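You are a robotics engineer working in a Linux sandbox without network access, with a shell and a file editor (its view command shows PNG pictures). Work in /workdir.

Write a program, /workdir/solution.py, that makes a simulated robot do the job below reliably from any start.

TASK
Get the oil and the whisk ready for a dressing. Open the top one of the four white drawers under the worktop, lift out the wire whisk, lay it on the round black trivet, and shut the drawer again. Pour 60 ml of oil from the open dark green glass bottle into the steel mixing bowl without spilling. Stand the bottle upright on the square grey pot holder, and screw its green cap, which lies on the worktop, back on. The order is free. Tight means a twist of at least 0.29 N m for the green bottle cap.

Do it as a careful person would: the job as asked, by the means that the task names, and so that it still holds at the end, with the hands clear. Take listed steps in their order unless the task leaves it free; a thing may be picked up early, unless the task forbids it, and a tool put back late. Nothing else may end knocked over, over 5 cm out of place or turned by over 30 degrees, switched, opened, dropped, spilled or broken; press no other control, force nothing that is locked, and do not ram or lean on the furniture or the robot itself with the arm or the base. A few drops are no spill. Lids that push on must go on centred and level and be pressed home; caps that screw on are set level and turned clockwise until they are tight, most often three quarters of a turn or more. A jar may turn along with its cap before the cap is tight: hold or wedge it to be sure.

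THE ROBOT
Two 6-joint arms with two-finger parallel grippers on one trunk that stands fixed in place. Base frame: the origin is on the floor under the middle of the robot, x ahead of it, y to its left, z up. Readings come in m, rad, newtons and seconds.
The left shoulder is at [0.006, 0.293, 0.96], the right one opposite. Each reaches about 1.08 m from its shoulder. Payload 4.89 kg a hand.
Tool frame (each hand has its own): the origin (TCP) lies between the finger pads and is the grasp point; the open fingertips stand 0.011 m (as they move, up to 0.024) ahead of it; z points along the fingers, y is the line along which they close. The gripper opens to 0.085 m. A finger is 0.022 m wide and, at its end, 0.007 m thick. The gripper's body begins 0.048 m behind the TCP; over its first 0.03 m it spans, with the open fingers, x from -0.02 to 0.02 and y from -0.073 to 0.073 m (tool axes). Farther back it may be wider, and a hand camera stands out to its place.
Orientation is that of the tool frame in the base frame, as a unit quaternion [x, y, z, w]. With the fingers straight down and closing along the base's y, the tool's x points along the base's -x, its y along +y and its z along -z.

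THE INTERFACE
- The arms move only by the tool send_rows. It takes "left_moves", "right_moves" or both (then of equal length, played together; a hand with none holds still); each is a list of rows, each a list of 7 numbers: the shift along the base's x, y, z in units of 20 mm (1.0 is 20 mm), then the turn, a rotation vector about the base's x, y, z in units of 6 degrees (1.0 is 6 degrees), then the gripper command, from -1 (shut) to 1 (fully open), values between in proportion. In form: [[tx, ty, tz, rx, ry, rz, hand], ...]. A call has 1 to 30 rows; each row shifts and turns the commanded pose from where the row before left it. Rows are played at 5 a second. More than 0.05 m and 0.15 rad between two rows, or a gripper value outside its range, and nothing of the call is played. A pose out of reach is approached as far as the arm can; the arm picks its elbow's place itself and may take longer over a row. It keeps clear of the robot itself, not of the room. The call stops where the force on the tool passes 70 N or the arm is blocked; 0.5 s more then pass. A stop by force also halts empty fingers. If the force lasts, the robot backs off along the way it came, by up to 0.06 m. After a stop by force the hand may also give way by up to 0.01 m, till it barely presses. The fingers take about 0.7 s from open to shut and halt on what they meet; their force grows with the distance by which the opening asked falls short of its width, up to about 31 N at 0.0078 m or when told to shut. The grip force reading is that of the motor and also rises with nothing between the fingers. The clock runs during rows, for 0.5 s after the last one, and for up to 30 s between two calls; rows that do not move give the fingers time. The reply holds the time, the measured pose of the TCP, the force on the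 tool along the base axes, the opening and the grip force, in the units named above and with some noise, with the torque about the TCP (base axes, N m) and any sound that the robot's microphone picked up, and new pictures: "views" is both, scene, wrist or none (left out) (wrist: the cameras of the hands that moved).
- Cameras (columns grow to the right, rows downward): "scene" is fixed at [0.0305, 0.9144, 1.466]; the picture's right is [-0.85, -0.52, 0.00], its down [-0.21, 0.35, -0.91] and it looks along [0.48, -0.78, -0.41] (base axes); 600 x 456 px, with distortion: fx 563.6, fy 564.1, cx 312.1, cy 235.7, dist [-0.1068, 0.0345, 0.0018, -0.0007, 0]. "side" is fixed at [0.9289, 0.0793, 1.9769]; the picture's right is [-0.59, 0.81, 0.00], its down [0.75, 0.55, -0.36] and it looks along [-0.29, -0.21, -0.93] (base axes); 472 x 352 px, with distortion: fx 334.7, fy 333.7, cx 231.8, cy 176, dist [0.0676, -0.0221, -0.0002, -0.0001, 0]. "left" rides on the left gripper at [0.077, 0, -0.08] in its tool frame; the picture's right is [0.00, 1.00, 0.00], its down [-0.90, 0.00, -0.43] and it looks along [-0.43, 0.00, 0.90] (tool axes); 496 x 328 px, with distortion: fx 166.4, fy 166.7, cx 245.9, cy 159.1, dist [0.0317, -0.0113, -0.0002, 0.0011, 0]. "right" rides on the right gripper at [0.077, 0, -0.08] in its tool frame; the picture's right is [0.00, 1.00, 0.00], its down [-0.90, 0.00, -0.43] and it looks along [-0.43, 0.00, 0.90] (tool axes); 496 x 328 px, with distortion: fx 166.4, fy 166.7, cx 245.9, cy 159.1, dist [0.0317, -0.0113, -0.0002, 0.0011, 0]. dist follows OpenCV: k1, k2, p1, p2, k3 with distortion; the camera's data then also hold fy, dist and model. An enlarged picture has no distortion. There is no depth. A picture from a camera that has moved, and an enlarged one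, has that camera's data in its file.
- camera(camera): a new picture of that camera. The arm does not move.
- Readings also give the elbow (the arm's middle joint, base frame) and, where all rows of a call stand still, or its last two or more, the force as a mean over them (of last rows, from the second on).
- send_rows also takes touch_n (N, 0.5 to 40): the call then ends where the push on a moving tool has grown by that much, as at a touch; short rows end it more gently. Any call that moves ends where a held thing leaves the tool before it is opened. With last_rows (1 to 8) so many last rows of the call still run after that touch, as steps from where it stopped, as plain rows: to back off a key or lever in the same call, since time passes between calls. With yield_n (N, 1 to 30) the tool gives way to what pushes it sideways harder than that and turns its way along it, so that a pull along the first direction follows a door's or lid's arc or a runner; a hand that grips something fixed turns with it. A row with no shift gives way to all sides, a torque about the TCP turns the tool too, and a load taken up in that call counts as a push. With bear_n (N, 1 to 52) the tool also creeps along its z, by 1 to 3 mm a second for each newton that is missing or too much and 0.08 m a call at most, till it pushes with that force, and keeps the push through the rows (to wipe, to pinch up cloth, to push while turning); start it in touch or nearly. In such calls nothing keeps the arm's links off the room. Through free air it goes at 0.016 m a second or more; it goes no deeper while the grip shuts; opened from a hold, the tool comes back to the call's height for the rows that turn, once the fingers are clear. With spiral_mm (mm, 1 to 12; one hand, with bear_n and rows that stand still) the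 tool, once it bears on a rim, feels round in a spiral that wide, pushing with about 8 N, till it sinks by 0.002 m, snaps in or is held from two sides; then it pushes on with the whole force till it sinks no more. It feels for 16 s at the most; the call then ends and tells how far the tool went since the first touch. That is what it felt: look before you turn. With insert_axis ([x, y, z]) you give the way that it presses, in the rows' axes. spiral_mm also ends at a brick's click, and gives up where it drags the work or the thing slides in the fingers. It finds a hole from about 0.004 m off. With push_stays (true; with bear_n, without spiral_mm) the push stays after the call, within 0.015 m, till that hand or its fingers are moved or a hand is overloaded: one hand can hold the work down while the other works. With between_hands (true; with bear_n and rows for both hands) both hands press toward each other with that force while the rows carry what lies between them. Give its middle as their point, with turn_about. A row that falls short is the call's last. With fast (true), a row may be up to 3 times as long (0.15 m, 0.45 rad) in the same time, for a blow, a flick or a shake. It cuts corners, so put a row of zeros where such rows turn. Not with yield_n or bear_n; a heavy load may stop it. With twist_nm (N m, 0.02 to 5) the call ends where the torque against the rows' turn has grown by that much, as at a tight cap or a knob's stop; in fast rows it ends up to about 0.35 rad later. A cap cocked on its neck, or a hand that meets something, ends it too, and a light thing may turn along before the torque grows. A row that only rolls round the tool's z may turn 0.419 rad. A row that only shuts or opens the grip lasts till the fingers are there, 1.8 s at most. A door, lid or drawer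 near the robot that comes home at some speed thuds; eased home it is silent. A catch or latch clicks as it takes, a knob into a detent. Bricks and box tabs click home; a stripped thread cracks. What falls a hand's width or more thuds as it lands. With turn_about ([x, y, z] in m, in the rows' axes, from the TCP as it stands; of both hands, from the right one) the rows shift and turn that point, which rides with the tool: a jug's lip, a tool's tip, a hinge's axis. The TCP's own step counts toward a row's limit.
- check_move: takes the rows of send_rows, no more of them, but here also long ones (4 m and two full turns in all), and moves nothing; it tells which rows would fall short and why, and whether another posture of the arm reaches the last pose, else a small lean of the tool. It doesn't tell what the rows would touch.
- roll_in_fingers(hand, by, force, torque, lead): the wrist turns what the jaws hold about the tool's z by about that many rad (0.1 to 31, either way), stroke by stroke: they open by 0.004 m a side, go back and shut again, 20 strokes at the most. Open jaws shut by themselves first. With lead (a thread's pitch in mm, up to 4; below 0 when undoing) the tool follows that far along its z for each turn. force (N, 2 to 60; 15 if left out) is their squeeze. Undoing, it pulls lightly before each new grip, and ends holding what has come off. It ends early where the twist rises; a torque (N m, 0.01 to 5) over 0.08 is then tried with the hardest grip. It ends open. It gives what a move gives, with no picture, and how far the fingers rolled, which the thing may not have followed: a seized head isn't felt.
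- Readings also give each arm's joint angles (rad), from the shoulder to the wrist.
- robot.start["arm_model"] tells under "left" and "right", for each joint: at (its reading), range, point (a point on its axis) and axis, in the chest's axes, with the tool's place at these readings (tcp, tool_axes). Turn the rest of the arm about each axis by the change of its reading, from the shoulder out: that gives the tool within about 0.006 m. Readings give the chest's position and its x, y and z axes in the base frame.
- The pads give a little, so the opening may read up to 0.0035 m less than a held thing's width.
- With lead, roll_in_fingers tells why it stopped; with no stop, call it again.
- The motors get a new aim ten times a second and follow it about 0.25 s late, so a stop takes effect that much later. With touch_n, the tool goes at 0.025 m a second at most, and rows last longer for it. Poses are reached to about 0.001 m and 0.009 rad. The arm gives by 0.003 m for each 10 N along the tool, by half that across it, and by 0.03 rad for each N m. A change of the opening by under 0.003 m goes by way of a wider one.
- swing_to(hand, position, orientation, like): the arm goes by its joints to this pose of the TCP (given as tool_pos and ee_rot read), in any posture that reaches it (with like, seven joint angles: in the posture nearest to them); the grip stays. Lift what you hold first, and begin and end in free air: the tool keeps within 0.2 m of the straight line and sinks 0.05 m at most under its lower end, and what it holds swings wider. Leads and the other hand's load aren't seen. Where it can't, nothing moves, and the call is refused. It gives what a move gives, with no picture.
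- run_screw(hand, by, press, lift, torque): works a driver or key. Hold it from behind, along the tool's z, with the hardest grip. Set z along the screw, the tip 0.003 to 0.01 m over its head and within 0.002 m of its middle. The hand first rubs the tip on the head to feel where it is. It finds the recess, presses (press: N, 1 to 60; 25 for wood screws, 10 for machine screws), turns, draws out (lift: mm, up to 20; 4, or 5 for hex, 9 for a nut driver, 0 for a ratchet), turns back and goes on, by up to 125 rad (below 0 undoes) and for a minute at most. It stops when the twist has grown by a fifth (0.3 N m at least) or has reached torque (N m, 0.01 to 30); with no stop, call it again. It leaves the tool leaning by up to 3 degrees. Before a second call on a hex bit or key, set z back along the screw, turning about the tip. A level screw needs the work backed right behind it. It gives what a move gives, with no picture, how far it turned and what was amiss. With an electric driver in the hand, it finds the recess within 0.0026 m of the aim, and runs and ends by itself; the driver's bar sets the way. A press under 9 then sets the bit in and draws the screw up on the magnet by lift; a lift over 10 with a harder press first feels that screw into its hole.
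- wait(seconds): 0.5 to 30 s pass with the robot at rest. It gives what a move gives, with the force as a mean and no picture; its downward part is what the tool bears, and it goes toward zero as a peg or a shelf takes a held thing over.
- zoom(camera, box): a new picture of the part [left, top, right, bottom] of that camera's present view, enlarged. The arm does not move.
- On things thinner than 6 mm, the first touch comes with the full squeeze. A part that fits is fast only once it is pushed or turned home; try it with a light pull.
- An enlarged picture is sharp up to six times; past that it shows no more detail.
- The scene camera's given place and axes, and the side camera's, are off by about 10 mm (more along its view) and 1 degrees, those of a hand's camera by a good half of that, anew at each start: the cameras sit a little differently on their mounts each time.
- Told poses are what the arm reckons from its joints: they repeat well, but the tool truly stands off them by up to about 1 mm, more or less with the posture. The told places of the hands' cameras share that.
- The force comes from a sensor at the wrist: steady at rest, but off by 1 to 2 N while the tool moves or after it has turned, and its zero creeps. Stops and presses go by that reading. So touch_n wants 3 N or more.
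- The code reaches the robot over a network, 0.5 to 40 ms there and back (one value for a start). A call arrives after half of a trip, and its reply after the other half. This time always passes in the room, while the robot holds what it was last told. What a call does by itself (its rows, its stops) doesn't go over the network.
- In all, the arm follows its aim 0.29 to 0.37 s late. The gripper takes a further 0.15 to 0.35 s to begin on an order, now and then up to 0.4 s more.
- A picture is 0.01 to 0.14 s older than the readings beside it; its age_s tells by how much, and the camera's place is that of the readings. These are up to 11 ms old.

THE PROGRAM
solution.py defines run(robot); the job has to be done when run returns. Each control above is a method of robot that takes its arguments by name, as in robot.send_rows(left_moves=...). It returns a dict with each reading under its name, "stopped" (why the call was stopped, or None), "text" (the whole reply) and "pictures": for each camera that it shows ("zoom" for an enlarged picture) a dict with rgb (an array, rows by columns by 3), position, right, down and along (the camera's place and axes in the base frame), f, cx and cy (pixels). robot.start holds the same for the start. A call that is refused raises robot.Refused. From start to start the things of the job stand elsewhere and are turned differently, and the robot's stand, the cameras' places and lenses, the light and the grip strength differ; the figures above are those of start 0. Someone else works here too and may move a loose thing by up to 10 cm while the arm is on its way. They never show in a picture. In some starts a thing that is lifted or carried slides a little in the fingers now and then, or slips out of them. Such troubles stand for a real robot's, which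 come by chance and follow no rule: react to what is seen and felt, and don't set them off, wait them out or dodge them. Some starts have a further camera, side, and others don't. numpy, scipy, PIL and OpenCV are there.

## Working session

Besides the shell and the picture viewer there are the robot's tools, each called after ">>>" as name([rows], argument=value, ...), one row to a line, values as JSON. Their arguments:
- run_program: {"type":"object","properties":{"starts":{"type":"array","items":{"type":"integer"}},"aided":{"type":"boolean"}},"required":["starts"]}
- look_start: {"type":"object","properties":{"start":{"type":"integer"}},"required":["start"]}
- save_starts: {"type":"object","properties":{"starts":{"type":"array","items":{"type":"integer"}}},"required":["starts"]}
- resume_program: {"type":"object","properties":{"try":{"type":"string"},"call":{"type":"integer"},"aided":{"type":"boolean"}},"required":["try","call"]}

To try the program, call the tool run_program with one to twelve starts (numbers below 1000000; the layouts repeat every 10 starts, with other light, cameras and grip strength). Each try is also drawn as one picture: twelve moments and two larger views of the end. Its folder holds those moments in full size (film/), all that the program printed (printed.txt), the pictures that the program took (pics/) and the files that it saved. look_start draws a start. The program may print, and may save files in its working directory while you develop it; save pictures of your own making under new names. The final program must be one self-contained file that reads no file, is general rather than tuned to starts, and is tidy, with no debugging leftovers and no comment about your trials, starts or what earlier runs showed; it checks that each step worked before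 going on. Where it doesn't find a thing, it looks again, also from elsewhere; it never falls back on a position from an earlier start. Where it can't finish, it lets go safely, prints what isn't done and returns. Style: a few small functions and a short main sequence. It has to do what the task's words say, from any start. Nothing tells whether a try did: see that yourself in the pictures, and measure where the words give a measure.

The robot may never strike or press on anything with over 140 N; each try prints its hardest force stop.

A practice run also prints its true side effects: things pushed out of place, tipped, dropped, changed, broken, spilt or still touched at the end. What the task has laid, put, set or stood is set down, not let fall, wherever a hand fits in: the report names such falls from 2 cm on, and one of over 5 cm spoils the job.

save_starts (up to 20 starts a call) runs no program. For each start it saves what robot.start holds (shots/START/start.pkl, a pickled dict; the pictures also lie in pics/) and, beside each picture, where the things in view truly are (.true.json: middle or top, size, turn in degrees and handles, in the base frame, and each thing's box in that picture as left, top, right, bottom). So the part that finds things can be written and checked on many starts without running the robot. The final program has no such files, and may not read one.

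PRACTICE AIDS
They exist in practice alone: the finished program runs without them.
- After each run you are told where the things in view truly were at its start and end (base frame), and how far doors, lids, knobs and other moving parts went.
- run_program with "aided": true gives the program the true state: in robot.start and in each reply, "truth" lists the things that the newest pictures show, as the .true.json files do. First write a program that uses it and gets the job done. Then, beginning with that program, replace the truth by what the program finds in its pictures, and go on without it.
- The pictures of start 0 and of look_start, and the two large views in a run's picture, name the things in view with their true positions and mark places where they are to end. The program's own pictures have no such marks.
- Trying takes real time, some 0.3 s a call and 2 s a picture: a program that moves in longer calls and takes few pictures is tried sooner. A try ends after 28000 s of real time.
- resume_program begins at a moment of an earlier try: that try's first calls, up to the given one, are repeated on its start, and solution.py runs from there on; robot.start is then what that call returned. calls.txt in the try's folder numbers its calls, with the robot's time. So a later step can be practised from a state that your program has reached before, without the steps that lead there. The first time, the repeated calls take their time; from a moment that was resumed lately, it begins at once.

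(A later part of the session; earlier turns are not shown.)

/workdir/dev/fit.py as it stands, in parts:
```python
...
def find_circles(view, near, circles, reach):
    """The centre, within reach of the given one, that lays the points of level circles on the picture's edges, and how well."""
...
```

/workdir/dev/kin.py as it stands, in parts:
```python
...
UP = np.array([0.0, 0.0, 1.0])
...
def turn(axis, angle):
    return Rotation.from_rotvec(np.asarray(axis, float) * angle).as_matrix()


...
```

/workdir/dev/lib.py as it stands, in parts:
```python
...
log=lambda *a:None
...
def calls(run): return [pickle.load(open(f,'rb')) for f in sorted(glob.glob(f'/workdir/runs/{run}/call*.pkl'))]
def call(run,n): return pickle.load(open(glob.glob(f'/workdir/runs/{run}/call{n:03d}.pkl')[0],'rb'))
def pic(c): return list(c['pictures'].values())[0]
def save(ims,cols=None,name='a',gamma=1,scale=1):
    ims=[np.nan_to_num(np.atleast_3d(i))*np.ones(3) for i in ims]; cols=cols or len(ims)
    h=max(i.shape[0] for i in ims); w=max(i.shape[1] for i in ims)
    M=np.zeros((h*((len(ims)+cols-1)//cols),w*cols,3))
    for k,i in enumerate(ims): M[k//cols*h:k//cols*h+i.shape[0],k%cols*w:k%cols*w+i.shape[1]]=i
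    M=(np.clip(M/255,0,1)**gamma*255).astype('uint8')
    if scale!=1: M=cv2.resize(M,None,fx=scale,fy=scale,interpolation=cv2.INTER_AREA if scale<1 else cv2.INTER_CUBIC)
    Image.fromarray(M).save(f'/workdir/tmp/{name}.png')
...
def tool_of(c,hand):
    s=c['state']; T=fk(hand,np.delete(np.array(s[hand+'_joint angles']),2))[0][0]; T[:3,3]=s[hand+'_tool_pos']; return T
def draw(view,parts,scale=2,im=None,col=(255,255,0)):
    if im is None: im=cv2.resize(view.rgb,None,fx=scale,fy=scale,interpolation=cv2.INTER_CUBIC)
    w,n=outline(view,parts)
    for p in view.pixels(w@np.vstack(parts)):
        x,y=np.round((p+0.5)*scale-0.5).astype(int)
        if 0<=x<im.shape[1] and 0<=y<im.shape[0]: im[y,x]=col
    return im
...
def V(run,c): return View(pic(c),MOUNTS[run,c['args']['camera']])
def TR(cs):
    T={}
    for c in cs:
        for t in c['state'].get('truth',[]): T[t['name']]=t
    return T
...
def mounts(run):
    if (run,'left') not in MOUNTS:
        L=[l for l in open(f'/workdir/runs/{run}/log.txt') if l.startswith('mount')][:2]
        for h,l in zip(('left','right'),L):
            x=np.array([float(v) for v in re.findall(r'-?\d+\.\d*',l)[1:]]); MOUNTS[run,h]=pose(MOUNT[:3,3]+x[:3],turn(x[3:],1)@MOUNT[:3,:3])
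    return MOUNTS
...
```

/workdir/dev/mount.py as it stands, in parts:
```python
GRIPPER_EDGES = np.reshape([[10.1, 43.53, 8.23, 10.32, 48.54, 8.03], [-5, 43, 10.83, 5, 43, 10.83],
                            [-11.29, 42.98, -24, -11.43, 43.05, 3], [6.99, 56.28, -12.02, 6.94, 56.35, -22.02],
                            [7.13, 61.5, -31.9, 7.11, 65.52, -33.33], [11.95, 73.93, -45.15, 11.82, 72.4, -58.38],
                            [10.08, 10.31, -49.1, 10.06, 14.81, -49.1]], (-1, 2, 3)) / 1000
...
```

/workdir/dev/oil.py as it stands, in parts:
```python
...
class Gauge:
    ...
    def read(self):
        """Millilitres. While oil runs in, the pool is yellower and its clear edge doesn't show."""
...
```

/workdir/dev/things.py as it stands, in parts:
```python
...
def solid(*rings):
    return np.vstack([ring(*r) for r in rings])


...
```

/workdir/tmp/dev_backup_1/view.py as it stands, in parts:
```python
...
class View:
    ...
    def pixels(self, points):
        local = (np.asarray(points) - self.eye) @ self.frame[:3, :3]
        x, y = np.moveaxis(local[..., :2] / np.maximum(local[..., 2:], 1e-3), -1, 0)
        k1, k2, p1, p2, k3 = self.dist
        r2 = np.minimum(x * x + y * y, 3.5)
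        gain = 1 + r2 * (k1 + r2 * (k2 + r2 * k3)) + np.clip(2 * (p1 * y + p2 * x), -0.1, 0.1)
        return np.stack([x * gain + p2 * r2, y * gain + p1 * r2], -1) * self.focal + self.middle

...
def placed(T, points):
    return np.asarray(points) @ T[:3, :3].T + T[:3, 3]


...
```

```bash
cd /workdir/dev; for s in 44 45 50 51 53 56 57 58 62 64 65 69; do echo "== $s"; grep -E "^(plan screw|expected|capfit|sunk|TROUBLE|hold)" ../runs/014_start$s/log.txt | cut -c1-150; done; ./pl $(cd ../runs; ls -d 014*) | sed 's/\(^[^|]*\).*\(\(|[^|]*\)\{6\}\)$/\1 \2/'
```

```text
== 44
hold [0.0036 0.0023 0.0004] 0.77 0.9205998531216902 [0.92, 1.213]
hold [ 0.0018 -0.0041 -0.0066] 0.61 0.9985586472215302 [1.005, 1.298]
hold [0.0035 0.     0.0063] 0.68 0.9371510845639383 [0.937, 1.23]
plan screw the cap on 0.0498 ['left', np.float64(0.0), np.float64(2.0943951023931953)]
expected [0.718  0.2452 1.2075] [0.7167 0.2433 1.1725]
capfit 0.7518791 [0.7172 0.2448 1.2093] mouth 0.8517104 [0.7136 0.2384 1.1725]
sunk 0.014299958051741779
== 45
hold [ 0.0014  0.008  -0.0049] 0.78 0.9145998958898097 [0.919, 1.212]
hold [-0.0011 -0.0043 -0.0089] 0.48 0.9974295824058855 [1.011, 1.303]
hold [0.0059 0.0013 0.0021] 0.62 0.9323292995675185 [0.936, 1.231]
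plan screw the cap on 0.0495 ['left', np.float64(0.6981317007977318), np.float64(2.0943951023931953)]
expected [0.7484 0.1324 1.2073] [0.7467 0.132  1.1725]
capfit 0.6980488 [0.7479 0.1321 1.2077] mouth 0.70716953 [0.7501 0.1337 1.1725]
sunk 0.014867811155739652
== 50
hold [ 0.0041 -0.0006 -0.0063] 0.73 0.9131973889216676 [0.918, 1.211]
hold [ 0.0029 -0.0006  0.0021] 0.67 1.0092079016652862 [1.012, 1.305]
hold [ 0.0048 -0.0028 -0.0027] 0.78 0.9269715292648243 [0.932, 1.225]
plan screw the cap on -0.7152 ['left', np.float64(0.0), np.float64(0.6981317007977318)]
TROUBLE no arm can screw the cap on
plan screw the cap on -0.7152 ['left', np.float64(0.0), np.float64(0.6981317007977318)]
TROUBLE no arm can screw the cap on
plan screw the cap on -0.7152 ['left', np.float64(0.0), np.float64(0.6981317007977318)]
TROUBLE no arm can screw the cap on
plan screw the cap on -0.7152 ['left', np.float64(0.0), np.float64(0.6981317007977318)]
TROUBLE no arm can screw the cap on
plan screw the cap on -0.7152 ['left', np.float64(0.0), np.float64(0.6981317007977318)]
TROUBLE no arm can screw the cap on
== 51
hold [ 0.0014  0.0055 -0.0028] 0.6 0.9173007668144888 [0.919, 1.212]
hold [0.005  0.0036 0.0005] 0.61 1.0066890083543685 [1.008, 1.301]
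hold [ 0.0051 -0.0063 -0.0045] 0.36 0.9252010866769903 [0.923, 1.223]
plan screw the cap on 0.0484 ['left', np.float64(0.6981317007977318), np.float64(2.0943951023931953)]
expected [0.7673 0.1099 1.2069] [0.7702 0.1114 1.1725]
capfit 0.5560558 [0.768  0.1098 1.2121] mouth 0.72991806 [0.7679 0.1073 1.1725]
sunk -0.0007613297753619186
sunk -0.00036132977536196265 [-0.0008  0.0002]
TROUBLE the cap doesn't go over the neck
plan screw the cap on 0.0484 ['left', np.float64(0.6981317007977318), np.float64(2.0943951023931953)]
expected [0.7692 0.1109 1.2073] [0.7706 0.1125 1.1725]
capfit 0.5987147 [0.7692 0.1101 1.2085] mouth 0.74727845 [0.7681 0.1062 1.1725]
sunk 0.00011098359476968689
sunk 0.0006109835947698539 [0.0001 0.0006]
TROUBLE the cap doesn't go over the neck
plan screw the cap on 0.0484 ['left', np.float64(0.6981317007977318), np.float64(2.0943951023931953)]
expected [0.7691 0.1135 1.2078] [0.77   0.1165 1.1725]
capfit 0.6847089 [0.7684 0.1121 1.2075] mouth 0.73348254 [0.7667 0.1105 1.1725]
sunk 0.015885068726068763
== 53
hold [-0.0002  0.0052 -0.0036] 0.74 0.915803486990304 [0.918, 1.211]
hold [-0.002  -0.0061 -0.0075] 0.7 0.9986334812223905 [1.009, 1.301]
hold [0.0026 0.0054 0.0048] 0.81 0.934314471499875 [0.94, 1.232]
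plan screw the cap on 0.0495 ['left', np.float64(0.5235987755982988), np.float64(2.0943951023931953)]
expected [0.7376 0.1045 1.2076] [0.7382 0.1044 1.1725]
capfit 0.7194596 [0.7374 0.1035 1.2071] mouth 0.86523896 [0.7367 0.1006 1.1725]
sunk 0.015734851968113528
== 56
hold [ 0.0006  0.006  -0.0025] 0.78 0.9172080040349859 [0.92, 1.213]
hold [0.0048 0.0026 0.0031] 0.56 1.0083710546941997 [1.007, 1.3]
hold [ 0.007  -0.006  -0.0069] 0.47 0.9246657799398306 [0.926, 1.225]
plan screw the cap on 0.0353 ['left', np.float64(0.17453292519943295), np.float64(1.5707963267948966)]
expected [0.8    0.0777 1.2085] [0.7967 0.0796 1.1725]
capfit 0.77481323 [0.7995 0.0783 1.2106] mouth 0.6583225 [0.8029 0.0771 1.1725]
sunk -0.0009242941995633025
sunk 0.014675705800436756 [-0.0026 -0.0002]
== 57
hold [ 0.001   0.0037 -0.0035] 0.88 0.9161578669237211 [0.919, 1.211]
hold [ 0.0033  0.0038 -0.0001] 0.62 1.0067662537199566 [1.009, 1.301]
hold [ 0.0058  0.0049 -0.0025] 0.81 0.928284220288728 [0.933, 1.226]
plan screw the cap on 0.0353 ['left', np.float64(0.3490658503988659), np.float64(1.5707963267948966)]
expected [0.8343 0.1753 1.2075] [0.833  0.1763 1.1725]
capfit 0.7422293 [0.8325 0.1742 1.2076] mouth 0.71099794 [0.8296 0.177  1.1725]
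sunk 0.015754006582098024
== 58
hold [ 0.005   0.0017 -0.0023] 0.77 0.9166253340474996 [0.918, 1.211]
hold [ 0.0064  0.0011 -0.0023] 0.71 0.9286796890516528 [0.933, 1.225]
hold [ 0.0044 -0.0058 -0.007 ] 0.72 0.9222170589262763 [0.928, 1.221]
hold [ 0.0012 -0.0027  0.0048] 0.64 1.0103811264235623 [1.011, 1.304]
hold [ 0.0071 -0.0036 -0.0015] 0.59 0.9288063434015729 [0.928, 1.226]
plan screw the cap on 0.0264 ['right', np.float64(1.2217304763960306), np.float64(2.0943951023931953)]
expected [ 0.7532 -0.0792  1.2062] [ 0.7524 -0.0803  1.1725]
capfit 0.7622112 [ 0.7547 -0.0751  1.2022] mouth 0.47013348 [ 0.7539 -0.08    1.1725]
sunk 0.005026240558360984
sunk 0.00542624055836094 [-0.0009 -0.0002]
TROUBLE the cap doesn't go over the neck
plan screw the cap on 0.0339 ['right', np.float64(1.2217304763960306), np.float64(2.0943951023931953)]
expected [ 0.7569 -0.0807  1.2072] [ 0.756  -0.0796  1.1725]
capfit 0.75898015 [ 0.7577 -0.0773  1.2025] mouth 0.46747065 [ 0.7574 -0.08    1.1725]
sunk 0.00468634408287083
sunk 0.005186344082870775 [-0.0015  0.0007]
TROUBLE the cap doesn't go over the neck
plan screw the cap on 0.0351 ['right', np.float64(1.3962634015954636), np.float64(2.0943951023931953)]
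expected [ 0.7595 -0.0791  1.2076] [ 0.7581 -0.0788  1.1725]
capfit 0.7606741 [ 0.76   -0.0758  1.2035] mouth 0.47429383 [ 0.7594 -0.0785  1.1725]
sunk 0.005138276399282438
sunk 0.005338276399282416 [-0.0011  0.0009]
TROUBLE the cap doesn't go over the neck
plan screw the cap on 0.0346 ['right', np.float64(1.3962634015954636), np.float64(2.0943951023931953)]
expected [ 0.7611 -0.0784  1.2083] [ 0.7584 -0.0776  1.1725]
capfit 0.76453245 [ 0.7612 -0.075   1.2028] mouth 0.46309817 [ 0.7602 -0.078   1.1725]
sunk 0.005598005640779169
sunk 0.005898005640779136 [-0.0008  0.0015]
TROUBLE the cap doesn't go over the neck
plan screw the cap on 0.0334 ['right', np.float64(1.3962634015954636), np.float64(2.0943951023931953)]
expected [ 0.7606 -0.0768  1.2083] [ 0.7587 -0.0758  1.1725]
capfit 0.7591497 [ 0.7608 -0.0725  1.2038] mouth 0.47334963 [ 0.7603 -0.077   1.1725]
sunk 0.005814710509897125
sunk 0.006114710509897314 [-0.0014  0.0003]
TROUBLE the cap doesn't go over the neck
== 62
hold [ 0.0072  0.0042 -0.0054] 0.7 0.9133087209380344 [0.919, 1.211]
hold [0.0029 0.0004 0.0001] 0.68 1.006077890108188 [1.011, 1.304]
hold [ 0.0024 -0.0024  0.0011] 0.63 0.932325722549392 [0.936, 1.229]
plan screw the cap on 0.0484 ['right', np.float64(1.3962634015954636), np.float64(2.0943951023931953)]
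expected [ 0.781  -0.1325  1.207 ] [ 0.7783 -0.1315  1.1725]
capfit 0.6761658 [ 0.78   -0.1345  1.2072] mouth 0.6763948 [ 0.7803 -0.1288  1.1725]
sunk 0.014535889672010027
== 64
hold [ 0.0023  0.0037 -0.0014] 0.63 0.9183113947035346 [0.919, 1.212]
hold [ 0.0003 -0.0003 -0.0076] 0.42 0.9996617721750427 [1.008, 1.301]
hold [-0.0023  0.005   0.0083] 0.44 0.9394848362509609 [0.94, 1.232]
plan screw the cap on 0.0498 ['left', np.float64(0.0), np.float64(2.0943951023931953)]
expected [0.712  0.2502 1.2079] [0.7119 0.25   1.1725]
capfit 0.7356539 [0.7131 0.2497 1.2104] mouth 0.97586673 [0.7074 0.2513 1.1725]
sunk -0.001100052539257712
sunk 0.014499947460742346 [-0.0002 -0.0005]
== 65
hold [ 0.0003  0.0042 -0.0041] 0.78 0.9157390130757196 [0.919, 1.212]
hold [-0.0016 -0.0033 -0.0075] 0.67 0.9981004658717438 [1.009, 1.302]
hold [-0.0006 -0.0016  0.0106] 0.66 0.9412859004130445 [0.942, 1.234]
plan screw the cap on 0.0495 ['left', np.float64(0.5235987755982988), np.float64(2.0943951023931953)]
expected [0.7465 0.1367 1.2067] [0.7414 0.1345 1.1725]
capfit 0.73829806 [0.7448 0.1358 1.2086] mouth 0.7431414 [0.7486 0.1363 1.1725]
sunk 0.013872565339404286
== 69
hold [ 0.0018  0.0031 -0.0006] 0.86 0.9191732634388725 [0.92, 1.212]
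hold [ 0.0003 -0.0035 -0.007 ] 0.63 0.9998618862157514 [1.007, 1.3]
hold [ 0.0009  0.0014 -0.0069] 0.84 0.9241307639236783 [0.924, 1.217]
plan screw the cap on 0.0498 ['left', np.float64(0.0), np.float64(2.0943951023931953)]
expected [0.6277 0.3935 1.2072] [0.6322 0.3934 1.1725]
capfit 0.74589634 [0.626  0.3939 1.2073] mouth 0.6501581 [0.6294 0.3969 1.1725]
sunk -0.0007501175391859682
sunk 0.014949882460814079 [-0.0032 -0.0015]
014_start44 n151 c0.76  |9s 5.4mm 52 @89.5 |10s 5.6mm 54 @89.2 |11s 5.9mm 57 @89.4 |15s 5.9mm 57 |15s 5.9mm 57 |15s 5.9mm 57
014_start45 n215 c0.85  |9s 5.4mm 52 @88.9 |10s 5.6mm 54 @88.8 |11s 6.0mm 58 @89.0 |16s 6.1mm 59 |16s 6.1mm 59 |16s 6.1mm 59
014_start50 n91 c0.76  |7s 5.3mm 51 @89.4 |8s 5.6mm 54 @88.9 |8s 6.1mm 59 @89.0 |13s 6.5mm 62 |13s 6.5mm 62 |13s 6.5mm 62
014_start51 n119 c0.86  |8s 5.5mm 53 @93.0 |9s 5.7mm 55 @93.2 |11s 6.5mm 62 @93.4 |16s 6.7mm 64 |16s 6.7mm 64 |16s 6.8mm 65
014_start53 n153 c0.75  |8s 5.3mm 51 @89.0 |9s 5.7mm 55 @89.2 |10s 5.9mm 57 @89.2 |14s 5.8mm 56 |14s 5.8mm 56 |14s 5.8mm 56
014_start56 n102 c0.68  |9s 5.0mm 48 @89.5 |10s 5.2mm 50 @89.8 |11s 6.7mm 64 @90.0 |15s 6.4mm 61 |15s 6.4mm 61 |15s 6.4mm 61
014_start57 n99 c0.77  |10s 5.6mm 54 @89.4 |10s 5.8mm 56 @89.8 |11s 6.0mm 58 @89.9 |16s 6.5mm 62 |16s 6.5mm 62 |16s 6.5mm 62
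014_start58 n83 c0.84  |10s 5.8mm 56 @92.8 |11s 5.9mm 57 @92.8 |12s 6.0mm 58 @93.1 |17s 6.3mm 60 |17s 6.3mm 60 |17s 6.3mm 60
014_start62 n154 c0.68  |8s 4.7mm 45 @89.6 |9s 4.8mm 46 @89.9 |10s 5.8mm 56 @90.2 |14s 6.5mm 62 |14s 6.5mm 62 |14s 6.5mm 62
014_start64 n149 c0.77  |8s 5.3mm 51 @88.9 |9s 5.3mm 51 @89.0 |10s 5.8mm 56 @89.3 |15s 5.7mm 55 |15s 5.7mm 55 |15s 5.7mm 55
014_start65 n200 c0.82  |8s 5.7mm 55 @89.2 |9s 5.8mm 56 @89.2 |10s 6.1mm 59 @89.4 |14s 6.3mm 60 |14s 6.3mm 60 |14s 6.3mm 60
014_start69 n102 c0.84  |7s 4.3mm 41 @89.8 |8s 4.7mm 45 @89.8 |8s 5.7mm 55 @89.9 |13s 5.9mm 57 |13s 6.0mm 58 |13s 6.0mm 58
```

```bash
cd /workdir/dev; grep -n -A22 "^expected" ../runs/014_start58/log.txt | head -24 | cut -c1-260; grep -n -A22 "^expected" ../runs/014_start51/log.txt | head -20| cut -c1-260; grep -n -A16 "^expected" ../runs/014_start69/log.txt | head -20| cut -c1-260; grep -E "^(cap|pot holder|bottle|plan)" ../runs/014_start50/log.txt | cut -c1-100 | uniq
```

```text
442:expected [ 0.7532 -0.0792  1.2062] [ 0.7524 -0.0803  1.1725]
443-#275 zoom right [198 145 298 211]
444-#276 zoom right [200 114 297 178]
445-capfit 0.7622112 [ 0.7547 -0.0751  1.2022] mouth 0.47013348 [ 0.7539 -0.08    1.1725]
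446-#277 331.1 send r 4 [0.7495, -0.0912, 1.2154] [-0.3, -2.3, -2.8] [0.46, -0.07, 0.06] 0.0326 
447-#278 332.1 send r 2 [0.7494, -0.0925, 1.2097] [-0.7, -2.6, -2.3] [0.46, -0.09, 0.02] 0.0326 
448-#279 334.9 send r 18 [0.7494, -0.0926, 1.199] [0.2, 0.1, 0.5] [0.02, -0.03, 0.01] 0.0326 stopped in row 11 (right hand): the force on the tool changed by as much as was asked; the commanded pose now lies on the row's line, as far along as the tool got stop
449-sunk 0.005026240558360984
450-#280 352.2 send r 5 [0.7487, -0.0921, 1.1986] [1.2, 0.5, 6.8] [0.13, -0.08, 0.02] 0.0326  the right tool went since the first touch: [-0.0005, 0.0003, 0.0001]
451-sunk 0.00542624055836094 [-0.0009 -0.0002]
452-#281 354.3 send r 7 [0.749, -0.0916, 1.2349] [0.1, 0.0, -0.7] [0.05, -0.01, 0.01] 0.0326 
453-TROUBLE the cap doesn't go over the neck
454-#282 355.6 send l 1 [0.7422, -0.0804, 1.0058] [-0.5, 0.4, -1.1] [-0.04, -0.17, -0.06] 0.0847 
455-#283 357.3 send l 5 [0.6678, -0.0801, 1.0051] [-0.5, 0.1, -0.3] [0.0, -0.08, -0.02] 0.0847 
456-#284 361.5 send l 17 [0.4196, 0.2999, 1.3601] [-0.9, 0.3, 3.6] [0.15, 0.22, 0.02] 0.0847 
457-#285 367.8 send r 25 [0.8116, 0.0408, 0.9479] [1.1, 2.6, 2.6] [-0.38, 0.26, -0.11] 0.0326 
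458-#286 368.9 send r 2 [0.8117, 0.0408, 0.9467] [1.0, 2.6, 2.3] [-0.36, 0.22, -0.13] 0.0326 
459-#287 373.7 send r 23 [0.812, 0.0409, 0.8968] [0.0, 0.1, 1.0] [-0.01, -0.02, -0.02] 0.0326 stopped in row 22 (right hand): the force on the tool changed by as much as was asked; the commanded pose now lies on the row's line, as far along as the tool got sto
460-#288 375.0 send r 1 [0.8119, 0.0408, 0.8968] [0.0, -0.3, 0.3] [0.04, 0.01, 0.01] 0.0548 
461-#289 376.3 send r 3 [0.8115, 0.0409, 0.931] [0.2, -0.6, 0.2] [0.06, 0.05, 0.0] 0.0548 
462-#290 380.9 send r 19 [0.4202, -0.2997, 1.3613] [-0.6, -1.0, -0.7] [0.14, -0.11, 0.03] 0.0548 
463-#291 382.1 send r 1 [0.4204, -0.2997, 1.3609] [0.0, -0.7, -1.1] [0.12, -0.09, 0.06] 0.0847 
464-===== cap_bottle
--
396:expected [0.7673 0.1099 1.2069] [0.7702 0.1114 1.1725]
397-#242 zoom left [184 151 304 230]
398-#243 zoom left [191 125 295 194]
399-capfit 0.5560558 [0.768  0.1098 1.2121] mouth 0.72991806 [0.7679 0.1073 1.1725]
400-#244 260.9 send l 5 [0.7629, 0.1035, 1.2056] [-0.2, -0.3, -0.5] [0.06, -0.05, 0.0] 0.0324 
401-#245 261.9 send l 2 [0.7626, 0.1043, 1.2012] [-0.5, 0.0, 0.1] [0.0, -0.07, 0.0] 0.0324 
402-#246 263.9 send l 18 [0.7623, 0.1041, 1.1958] [-0.5, 0.2, 0.1] [-0.02, -0.09, -0.04] 0.0324 stopped in row 8 (left hand): the force on the tool changed by as much as was asked; the commanded pose now lies on the row's line, as far along as the tool got sto
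403-sunk -0.0007613297753619186
404-#247 281.1 send l 5 [0.762, 0.104, 1.1954] [-2.1, -1.0, 6.2] [0.07, -0.01, 0.02] 0.0324  the left tool went since the first touch: [0.0002, -0.0002, 0.0]
405-sunk -0.00036132977536196265 [-0.0008  0.0002]
406-#248 282.9 send l 6 [0.7641, 0.1041, 1.2252] [0.5, 0.1, -0.7] [0.02, 0.05, 0.01] 0.0324 
407-TROUBLE the cap doesn't go over the neck
408-#249 284.1 send r 1 [0.7699, 0.1036, 1.0058] [0.2, 0.4, 0.3] [-0.04, 0.01, 0.01] 0.0851 
409-#250 285.7 send r 5 [0.7686, 0.0283, 1.006] [0.1, 0.3, -0.4] [0.03, 0.0, -0.02] 0.0851 
410-#251 289.6 send r 16 [0.4201, -0.2992, 1.3599] [0.9, -1.4, -0.6] [0.17, 0.04, 0.17] 0.0851 
411-#252 293.9 send l 17 [0.6605, 0.2517, 0.9483] [0.2, 0.7, 0.0] [-0.08, 0.04, -0.01] 0.0324 
412-#253 294.9 send l 2 [0.6601, 0.2499, 0.9483] [0.1, 0.3, -0.2] [-0.05, 0.02, -0.01] 0.0324 
413-#254 299.9 send l 24 [0.6604, 0.2498, 0.8954] [0.9, -0.3, 0.2] [0.0, 0.07, 0.03] 0.0324 stopped in row 23 (left hand): the force on the tool changed by as much as was asked; the commanded pose now lies on the row's line, as far along as the tool got stoppe
414-#255 301.3 send l 1 [0.6604, 0.2498, 0.8954] [0.3, 0.2, -0.6] [-0.01, 0.02, 0.0] 0.0547 
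415-#256 302.5 send l 3 [0.6601, 0.2499, 0.93] [0.5, -0.2, -0.9] [0.06, 0.02, 0.0] 0.0547 
344:expected [0.6277 0.3935 1.2072] [0.6322 0.3934 1.1725]
345-#215 zoom left [178 156 304 239]
346-#216 zoom left [192 145 291 211]
347-capfit 0.74589634 [0.626  0.3939 1.2073] mouth 0.6501581 [0.6294 0.3969 1.1725]
348-#217 254.7 send l 5 [0.631, 0.3964, 1.209] [-0.2, 0.6, 0.5] [-0.07, -0.05, 0.01] 0.0328 
349-#218 255.7 send l 2 [0.6311, 0.3961, 1.2039] [-0.8, 0.3, 0.9] [-0.04, -0.12, 0.02] 0.0328 
350-#219 257.7 send l 17 [0.6302, 0.3969, 1.1992] [0.1, 1.0, 0.5] [-0.17, 0.04, -0.01] 0.0328 stopped in row 7 (left hand): the force on the tool changed by as much as was asked; the commanded pose now lies on the row's line, as far along as the tool got stopp
351-sunk -0.0007501175391859682
352-#220 264.8 send l 5 [0.6278, 0.395, 1.1835] [0.7, 0.6, 0.7] [-0.08, 0.04, 0.01] 0.0328 stopped in row 5 (left hand): it sank and bears again, or is held from two sides; the commanded pose is now the measured one the left tool went since the first touch: [-
353-sunk 0.014949882460814079 [-0.0032 -0.0015]
354-#221 266.0 send l 1 [0.6278, 0.3949, 1.1835] [0.1, 0.6, -0.4] [-0.07, 0.01, 0.0] 0.0496 
355-#222 267.1 send l 2 [0.6278, 0.3949, 1.1835] [-0.3, 0.3, -0.6] [-0.01, -0.04, 0.0] 0.0496 
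356-#223 268.9 send l 1 [0.6278, 0.3949, 1.1836] [0.1, 0.1, -0.6] [-0.02, 0.0, 0.01] 0.0328 
357-#224 271.1 send l 8 [0.6278, 0.3948, 1.1833] [1.7, 0.6, -0.2] [0.43, 0.14, 0.03] 0.0328 
358-#225 273.3 send l 8 [0.6279, 0.3946, 1.1832] [-0.1, 2.0, -0.9] [0.34, -0.53, 0.04] 0.0328 
359-#226 275.6 send l 8 [0.6275, 0.395, 1.1829] [3.0, 0.5, -0.3] [0.44, -0.3, 0.03] 0.0328 
360-#227 277.8 send l 8 [0.6274, 0.3952, 1.1826] [3.0, 0.2, -0.4] [0.34, -0.66, 0.06] 0.0328 
pot holder 2 0.82 0.73 [ 0.8016 -0.1355  0.6589] 0.58
bottle 2 0.65 0.77 [0.9313 0.0392 0.9649] 0.52
cap 2 0.66 0.6 [ 0.8901 -0.0278 -0.0043] 0.49
plan move the drawer 0.0042 ['left', 0.036]
pot holder 2 0.83 0.72 [ 0.8017 -0.1353  0.6609] 0.58
plan take the whisk 0.0164 ['right', np.float64(0.044)]
plan lay the whisk on the trivet 0.012 []
plan move the drawer 0.0041 ['left', 0.036]
bottle 2 0.63 0.78 [0.9314 0.0393 0.9654] 0.51
bottle 2 0.63 0.77 [0.9314 0.0393 0.9664] 0.52
plan take the bottle 0.037 ['right']
bottle 2 0.59 0.77 [0.9331 0.0395 1.0289] 0.59
bottle 1 0.7 0.88 [0.9299 0.0424 1.0382] 0.59
plan watch 0.62 46
cap 1 0.7 0.93 [ 0.888  -0.0254  0.0259] 0.61
pot holder 1 0.92 0.91 [ 0.8016 -0.1345  0.6605] 0.76
plan stand the bottle on the pot holder 0.027 []
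pot holder 1 0.92 0.88 [ 0.802  -0.1346  0.6574] 0.66
bottle 2 0.77 0.64 [ 0.8019 -0.1293  0.1168] 0.53
bottle 2 0.76 0.64 [ 0.8016 -0.1292  0.0988] 0.53
cap 2 0.63 0.6 [ 0.8884 -0.0258 -0.1218] 0.39
plan screw the cap on -0.7152 ['left', np.float64(0.0), np.float64(0.6981317007977318)]
bottle 2 0.76 0.64 [ 0.8018 -0.1292  0.1211] 0.53
cap 2 0.64 0.6 [ 0.8883 -0.0257  0.0107] 0.39
plan screw the cap on -0.7152 ['left', np.float64(0.0), np.float64(0.6981317007977318)]
bottle 2 0.77 0.65 [ 0.8014 -0.129   0.1408] 0.53
cap 2 0.64 0.62 [ 0.8879 -0.0255  0.0281] 0.39
plan screw the cap on -0.7152 ['left', np.float64(0.0), np.float64(0.6981317007977318)]
bottle 2 0.77 0.63 [ 0.8016 -0.1289  0.1276] 0.53
cap 2 0.65 0.62 [ 0.8882 -0.0258 -0.0087] 0.4
plan screw the cap on -0.7152 ['left', np.float64(0.0), np.float64(0.6981317007977318)]
bottle 2 0.77 0.64 [ 0.8017 -0.1289  0.1306] 0.54
cap 2 0.64 0.6 [ 0.8885 -0.0258  0.0048] 0.41
plan screw the cap on -0.7152 ['left', np.float64(0.0), np.float64(0.6981317007977318)]
```

```bash
cd /workdir/dev; cat >> lib.py <<'EOF'
def capfits(run):
    L=open(f'/workdir/runs/{run}/log.txt').read().split('\n'); out=[]
    num=lambda l:[float(v) for v in re.findall(r'-?\d+\.\d*(?:e-?\d+)?',l)]
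    for i,l in enumerate(L):
        if l.startswith('expected'):
            ns=[int(L[i+k].split()[0][1:]) for k in (1,2)]; e=num(l); f=num(L[i+3])
            sunk=[num(x) for x in L[i+4:i+11] if x.startswith('sunk')]
            out.append(dict(ns=ns,ecap=np.array(e[:3]),emouth=np.array(e[3:]),cap=np.array(f[1:4]),mouth=np.array(f[5:8]),q=(f[0],f[4]),sunk=sunk))
    return out
def dots(im,v,pts,col,scale=1):
    for x,y in np.round((v.pixels(pts)+.5)*scale-.5).astype(int):
        if 0<=x<im.shape[1] and 0<=y<im.shape[0]: im[y,x]=col
    return im
EOF
cat > t.py <<'EOF'
from lib import *
ims=[]
for s,k in ((58,0),(51,0),(51,1),(69,0),(56,0),(44,0)):
    run=f'014_start{s}'; mounts(run); f=capfits(run)[k]
    c=call(run,f['ns'][1]); v=V(run,c); T=TR([c]); b=T['olive oil bottle']; cp=T['green bottle cap']
    print(s,f['cap'],f['mouth'],f['sunk']); print('   ',{k:b[k] for k in b if k not in('name','size','box')}); print('   ',{k:cp[k] for k in cp if k not in('name','size','box')})
    for n in f['ns']:
        v=V(run,call(run,n)); im=v.rgb.copy()
        dots(im,v,f['cap']+solid((0.0163,0),(0.016,0.0217)),(255,255,0)); dots(im,v,f['mouth']+solid((0.0136,0),(0.0106,0)),(255,0,0)); ims.append(im)
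save(ims,4,gamma=.7,scale=.75)
EOF
python3 t.py
```

```text
58 [ 0.7547 -0.0751  1.2022] [ 0.7539 -0.08    1.1725] [[0.005026240558360984], [0.00542624055836094, -0.0009, -0.0002]]
    {'centre': [0.754, -0.08, 1.026], 'yaw': 4.0, 'tilt': 1, 'foot_top_z': [0.879, 1.173]}
    {'centre': [0.754, -0.078, 1.218], 'yaw': -82.0, 'tilt': 0, 'foot_top_z': [1.207, 1.229]}
51 [0.768  0.1098 1.2121] [0.7679 0.1073 1.1725] [[-0.0007613297753619186], [-0.00036132977536196265, -0.0008, 0.0002]]
    {'centre': [0.77, 0.111, 1.026], 'yaw': 99.0, 'tilt': 1, 'foot_top_z': [0.879, 1.173]}
    {'centre': [0.766, 0.109, 1.224], 'yaw': -38.0, 'tilt': 7, 'foot_top_z': [1.211, 1.237]}
51 [0.7692 0.1101 1.2085] [0.7681 0.1062 1.1725] [[0.00011098359476968689], [0.0006109835947698539, 0.0001, 0.0006]]
    {'centre': [0.771, 0.111, 1.026], 'yaw': 98.0, 'tilt': 2, 'foot_top_z': [0.879, 1.173]}
    {'centre': [0.768, 0.11, 1.22], 'yaw': -38.0, 'tilt': 4, 'foot_top_z': [1.208, 1.233]}
69 [0.626  0.3939 1.2073] [0.6294 0.3969 1.1725] [[-0.0007501175391859682], [0.014949882460814079, -0.0032, -0.0015]]
    {'centre': [0.631, 0.396, 1.026], 'yaw': 180.0, 'tilt': 1, 'foot_top_z': [0.88, 1.173]}
    {'centre': [0.627, 0.394, 1.217], 'yaw': -48.0, 'tilt': 0, 'foot_top_z': [1.206, 1.228]}
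56 [0.7995 0.0783 1.2106] [0.8029 0.0771 1.1725] [[-0.0009242941995633025], [0.014675705800436756, -0.0026, -0.0002]]
    {'centre': [0.8, 0.079, 1.026], 'yaw': 1.0, 'tilt': 1, 'foot_top_z': [0.879, 1.173]}
    {'centre': [0.8, 0.078, 1.22], 'yaw': 17.0, 'tilt': 0, 'foot_top_z': [1.209, 1.231]}
44 [0.7172 0.2448 1.2093] [0.7136 0.2384 1.1725] [[0.014299958051741779]]
    {'centre': [0.718, 0.243, 1.026], 'yaw': 11.0, 'tilt': 2, 'foot_top_z': [0.879, 1.174]}
    {'centre': [0.719, 0.246, 1.219], 'yaw': -46.0, 'tilt': 0, 'foot_top_z': [1.208, 1.23]}
```

View /workdir/tmp/a.png

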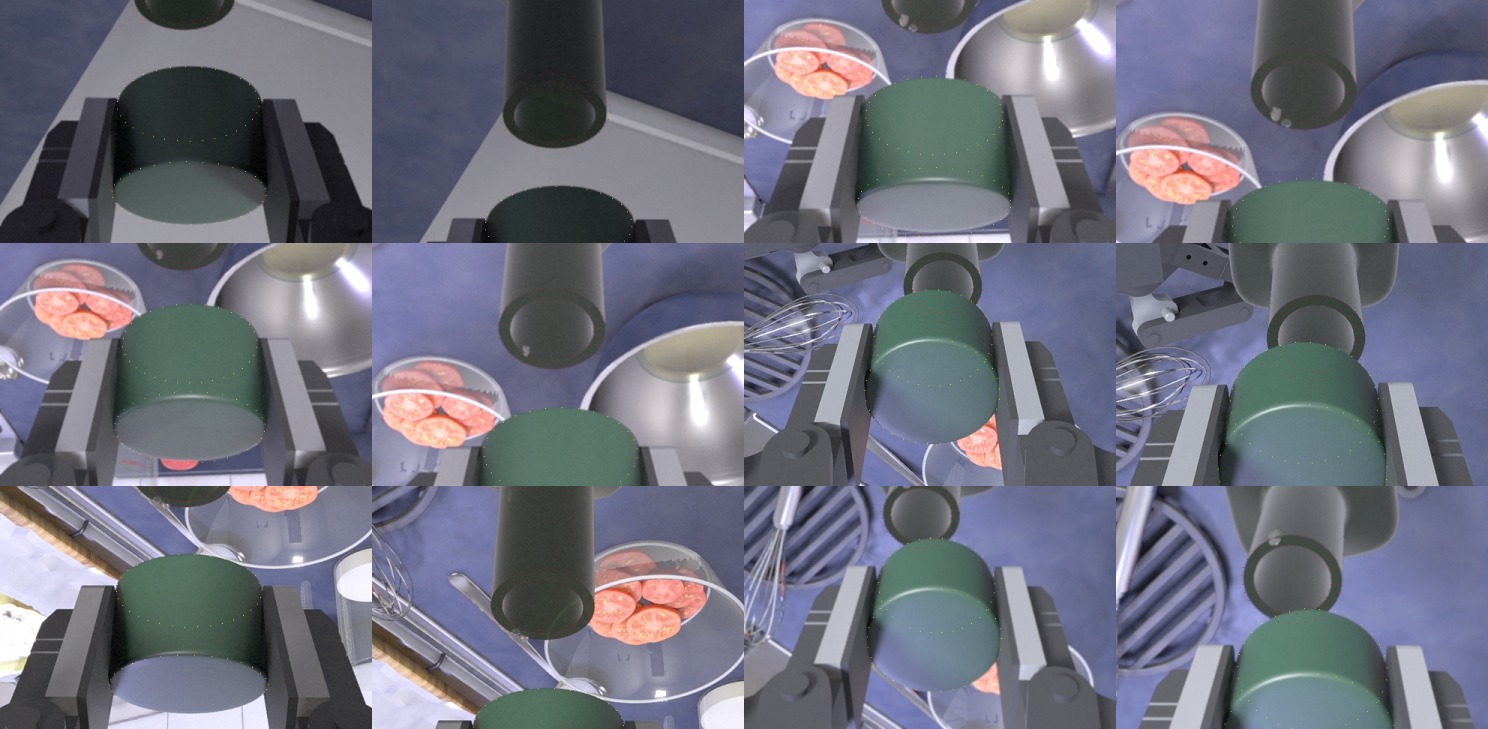

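```bash
cd /workdir/dev; grep ^mount ../runs/014_start58/log.txt; cat > t.py <<'EOF'
from lib import *
import time
RIMS=solid((0.0163, -0.011), (0.016, 0.0107))
ims=[]
for run in sorted(os.path.basename(p) for p in glob.glob('../runs/01[34]*')):
  mounts(run)
  for f in capfits(run)[:3]:
    c=call(run,f['ns'][0]); v=V(run,c); T=TR([c]); cp=T['green bottle cap']; G=tool_of(c,c['args']['camera']); t=time.time()
    fits=[(*find_circles(v,f['cap']+.011*UP,RIMS@turn(G[:3,1],l).T,(.003,)*3),l) for l in np.radians(range(-14,15,2))]
    p,q,l=max(fits,key=itemgetter(1))
    print(run,round(q,2),round(np.degrees(l)),cp['tilt'],'fit-true',((p-cp['centre'])*1000).round(1),'exp-true',((f['ecap']+.011*UP-cp['centre'])*1000).round(1),round(time.time()-t,1),[round(s[0]*1000,1) for s in f['sunk']])
    if run[-2:] in('58','51') and len(ims)<4: ims.append(dots(v.rgb.copy(),v,p+RIMS@turn(G[:3,1],l).T,(255,255,0)))
save(ims,2,gamma=.6)
EOF
python3 t.py
```

```text
mount 1.0 (array([-0.004 , -0.0055, -0.0015]), array([ 0.0045,  0.0024, -0.0048]))
mount 1.0 (array([ 0.0001, -0.003 , -0.0162]), array([ 0.0007,  0.0013, -0.0073]))
014_start44 0.75 -2 0 fit-true [-1.5 -1.2  1. ] exp-true [-1.  -0.8 -0.5] 2.4 [14.3]
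014_start45 0.72 -2 0 fit-true [-1.  -0.6  0.2] exp-true [-0.6 -0.6  0.3] 2.6 [14.9]
014_start51 0.7 8 7 fit-true [-0.5 -1.6  1.1] exp-true [ 1.3  0.9 -6.1] 2.3 [-0.8, -0.4]
014_start51 0.68 2 4 fit-true [ 0.2 -0.4 -0. ] exp-true [ 1.2  0.9 -1.7] 2.4 [0.1, 0.6]
014_start51 0.73 -2 0 fit-true [ 0.9 -0.3  0. ] exp-true [1.1 0.5 0.8] 2.9 [15.9]
014_start53 0.72 2 1 fit-true [-1.  -0.6  0.7] exp-true [-0.4  0.5  0.6] 2.5 [15.7]
014_start56 0.76 0 0 fit-true [-0.2  0.4  1.4] exp-true [ 0.  -0.3 -0.5] 2.3 [-0.9, 14.7]
014_start57 0.74 0 0 fit-true [-0.6  0.4  0.6] exp-true [1.3 1.3 0.5] 2.5 [15.8]
014_start58 0.76 0 0 fit-true [ 0.6  2.8 -4.8] exp-true [-0.8 -1.2 -0.8] 2.6 [5.0, 5.4]
014_start58 0.76 0 1 fit-true [ 0.7  2.7 -4.5] exp-true [-0.1 -0.7  0.2] 2.3 [4.7, 5.2]
014_start58 0.76 0 0 fit-true [-0.5  2.9 -4.9] exp-true [-0.5 -1.1 -0.4] 2.2 [5.1, 5.3]
014_start62 0.67 0 0 fit-true [-1.  -1.7  1.2] exp-true [0.  0.5 1. ] 2.1 [14.5]
014_start64 0.76 -2 0 fit-true [-0.9  0.   1.5] exp-true [-2.   0.2 -1.1] 2.5 [-1.1, 14.5]
014_start65 0.73 0 0 fit-true [-0.2 -0.2  1.6] exp-true [ 1.5  0.7 -0.3] 2.6 [13.9]
014_start69 0.75 -2 0 fit-true [-1.   0.   1.2] exp-true [ 0.7 -0.5  1.2] 2.3 [-0.8, 14.9]
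```

View /workdir/tmp/a.png

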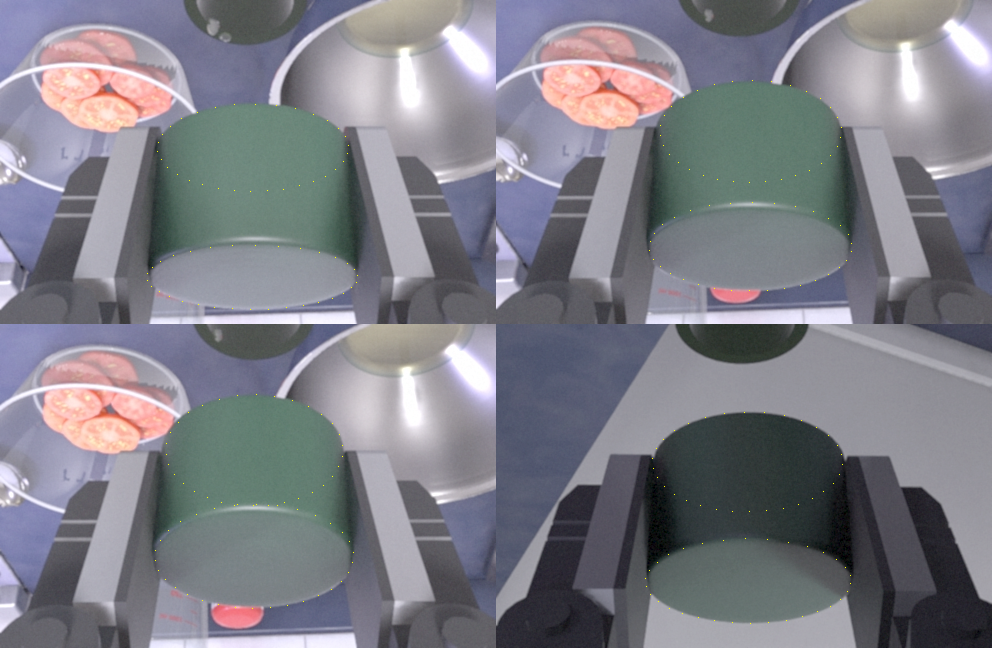

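```bash
cd /workdir/dev; grep -h ^mount ../runs/01[2-4]*/log.txt | sed 's/.*array(\[\(.*\)\]), array.*/\1/' | awk -F, '{printf "%.0f ", $3*1000}'; echo; cat > t.py <<'EOF'
from lib import *
ims=[]
for run in ['014_start58','014_start62']:
    mounts(run); f=capfits(run)[0]
    c=call(run,f['ns'][0]); v=V(run,c); h=c['args']['camera']; G=tool_of(c,h); p=pic(c); print({k:p[k] for k in p if k!='rgb'}); print(np.linalg.inv(G)@v.frame)
    pts=np.array([[x,y,z] for x in(.011,) for y in(-.0163,.0163) for z in np.linspace(-.014,.022,13)])
    ims.append(dots(v.rgb.copy(),v,placed(G,pts),(255,255,0)))
    cs=[c for c in calls(run)[:6] if c['args']['camera']==h]
    print({k:x for k,x in pic(cs[0]).items() if k!='rgb'})
    for c in cs[1:]:
        v=V(run,c); G=tool_of(c,h); ims.append(draw(v,[placed(G,e[::s]*[1,s,1]) for s in(-1,1) for e in GRIPPER_EDGES],1))
save(ims,3,gamma=.6)
EOF
python3 t.py
```

```text
-2 -11 8 4 1 2 -1 3 -13 2 -10 6 -2 -8 1 -1 9 -5 3 7 -13 2 -4 8 3 0 -1 3 -13 2 1 -6 1 -9 -7 3 -6 -4 -5 -1 -2 -16 -9 4 1 -1 -5 3 -7 -0 
{'position': array([ 0.7162, -0.1821,  1.2622]), 'right': array([-0.9417,  0.3363,  0.0006]), 'down': array([0.2006, 0.5601, 0.8038]), 'along': array([ 0.2699,  0.7571, -0.5949]), 'f': 821.3, 'cx': 237.8, 'cy': 69.4, 'age_s': 0.055}
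[[ 0.0067 -0.9035 -0.4285  0.0759]
 [ 1.      0.0059  0.0031 -0.0028]
 [-0.0002 -0.4285  0.9035 -0.0889]
 [ 0.      0.      0.      1.    ]]
{'position': array([ 0.3191, -0.3305,  1.3871]), 'right': array([-0.2933,  0.956 ,  0.0008]), 'down': array([0.398 , 0.1214, 0.9094]), 'along': array([ 0.8692,  0.2671, -0.416 ]), 'f': 166.4, 'cx': 245.9, 'cy': 159.1, 'fy': 166.7, 'dist': array([ 0.0317, -0.0113, -0.0002,  0.0011,  0.    ]), 'model': 'radial', 'age_s': 0.032}
{'position': array([ 0.7621, -0.2364,  1.2834]), 'right': array([-0.9851,  0.1719, -0.0019]), 'down': array([0.1193, 0.691 , 0.7129]), 'along': array([ 0.1239,  0.7021, -0.7013]), 'f': 688.2, 'cx': 247.7, 'cy': 8.7, 'age_s': 0.034}
[[-0.0029 -0.9045 -0.4264  0.0785]
 [ 1.     -0.0015 -0.0036  0.0005]
 [ 0.0026 -0.4264  0.9045 -0.0764]
 [ 0.      0.      0.      1.    ]]
{'position': array([ 0.3138, -0.3328,  1.3922]), 'right': array([-0.296 ,  0.9551, -0.0073]), 'down': array([0.3944, 0.1293, 0.9098]), 'along': array([ 0.87  ,  0.2664, -0.4149]), 'f': 166.4, 'cx': 245.9, 'cy': 159.1, 'fy': 166.7, 'dist': array([ 0.0317, -0.0113, -0.0002,  0.0011,  0.    ]), 'model': 'radial', 'age_s': 0.038}
```

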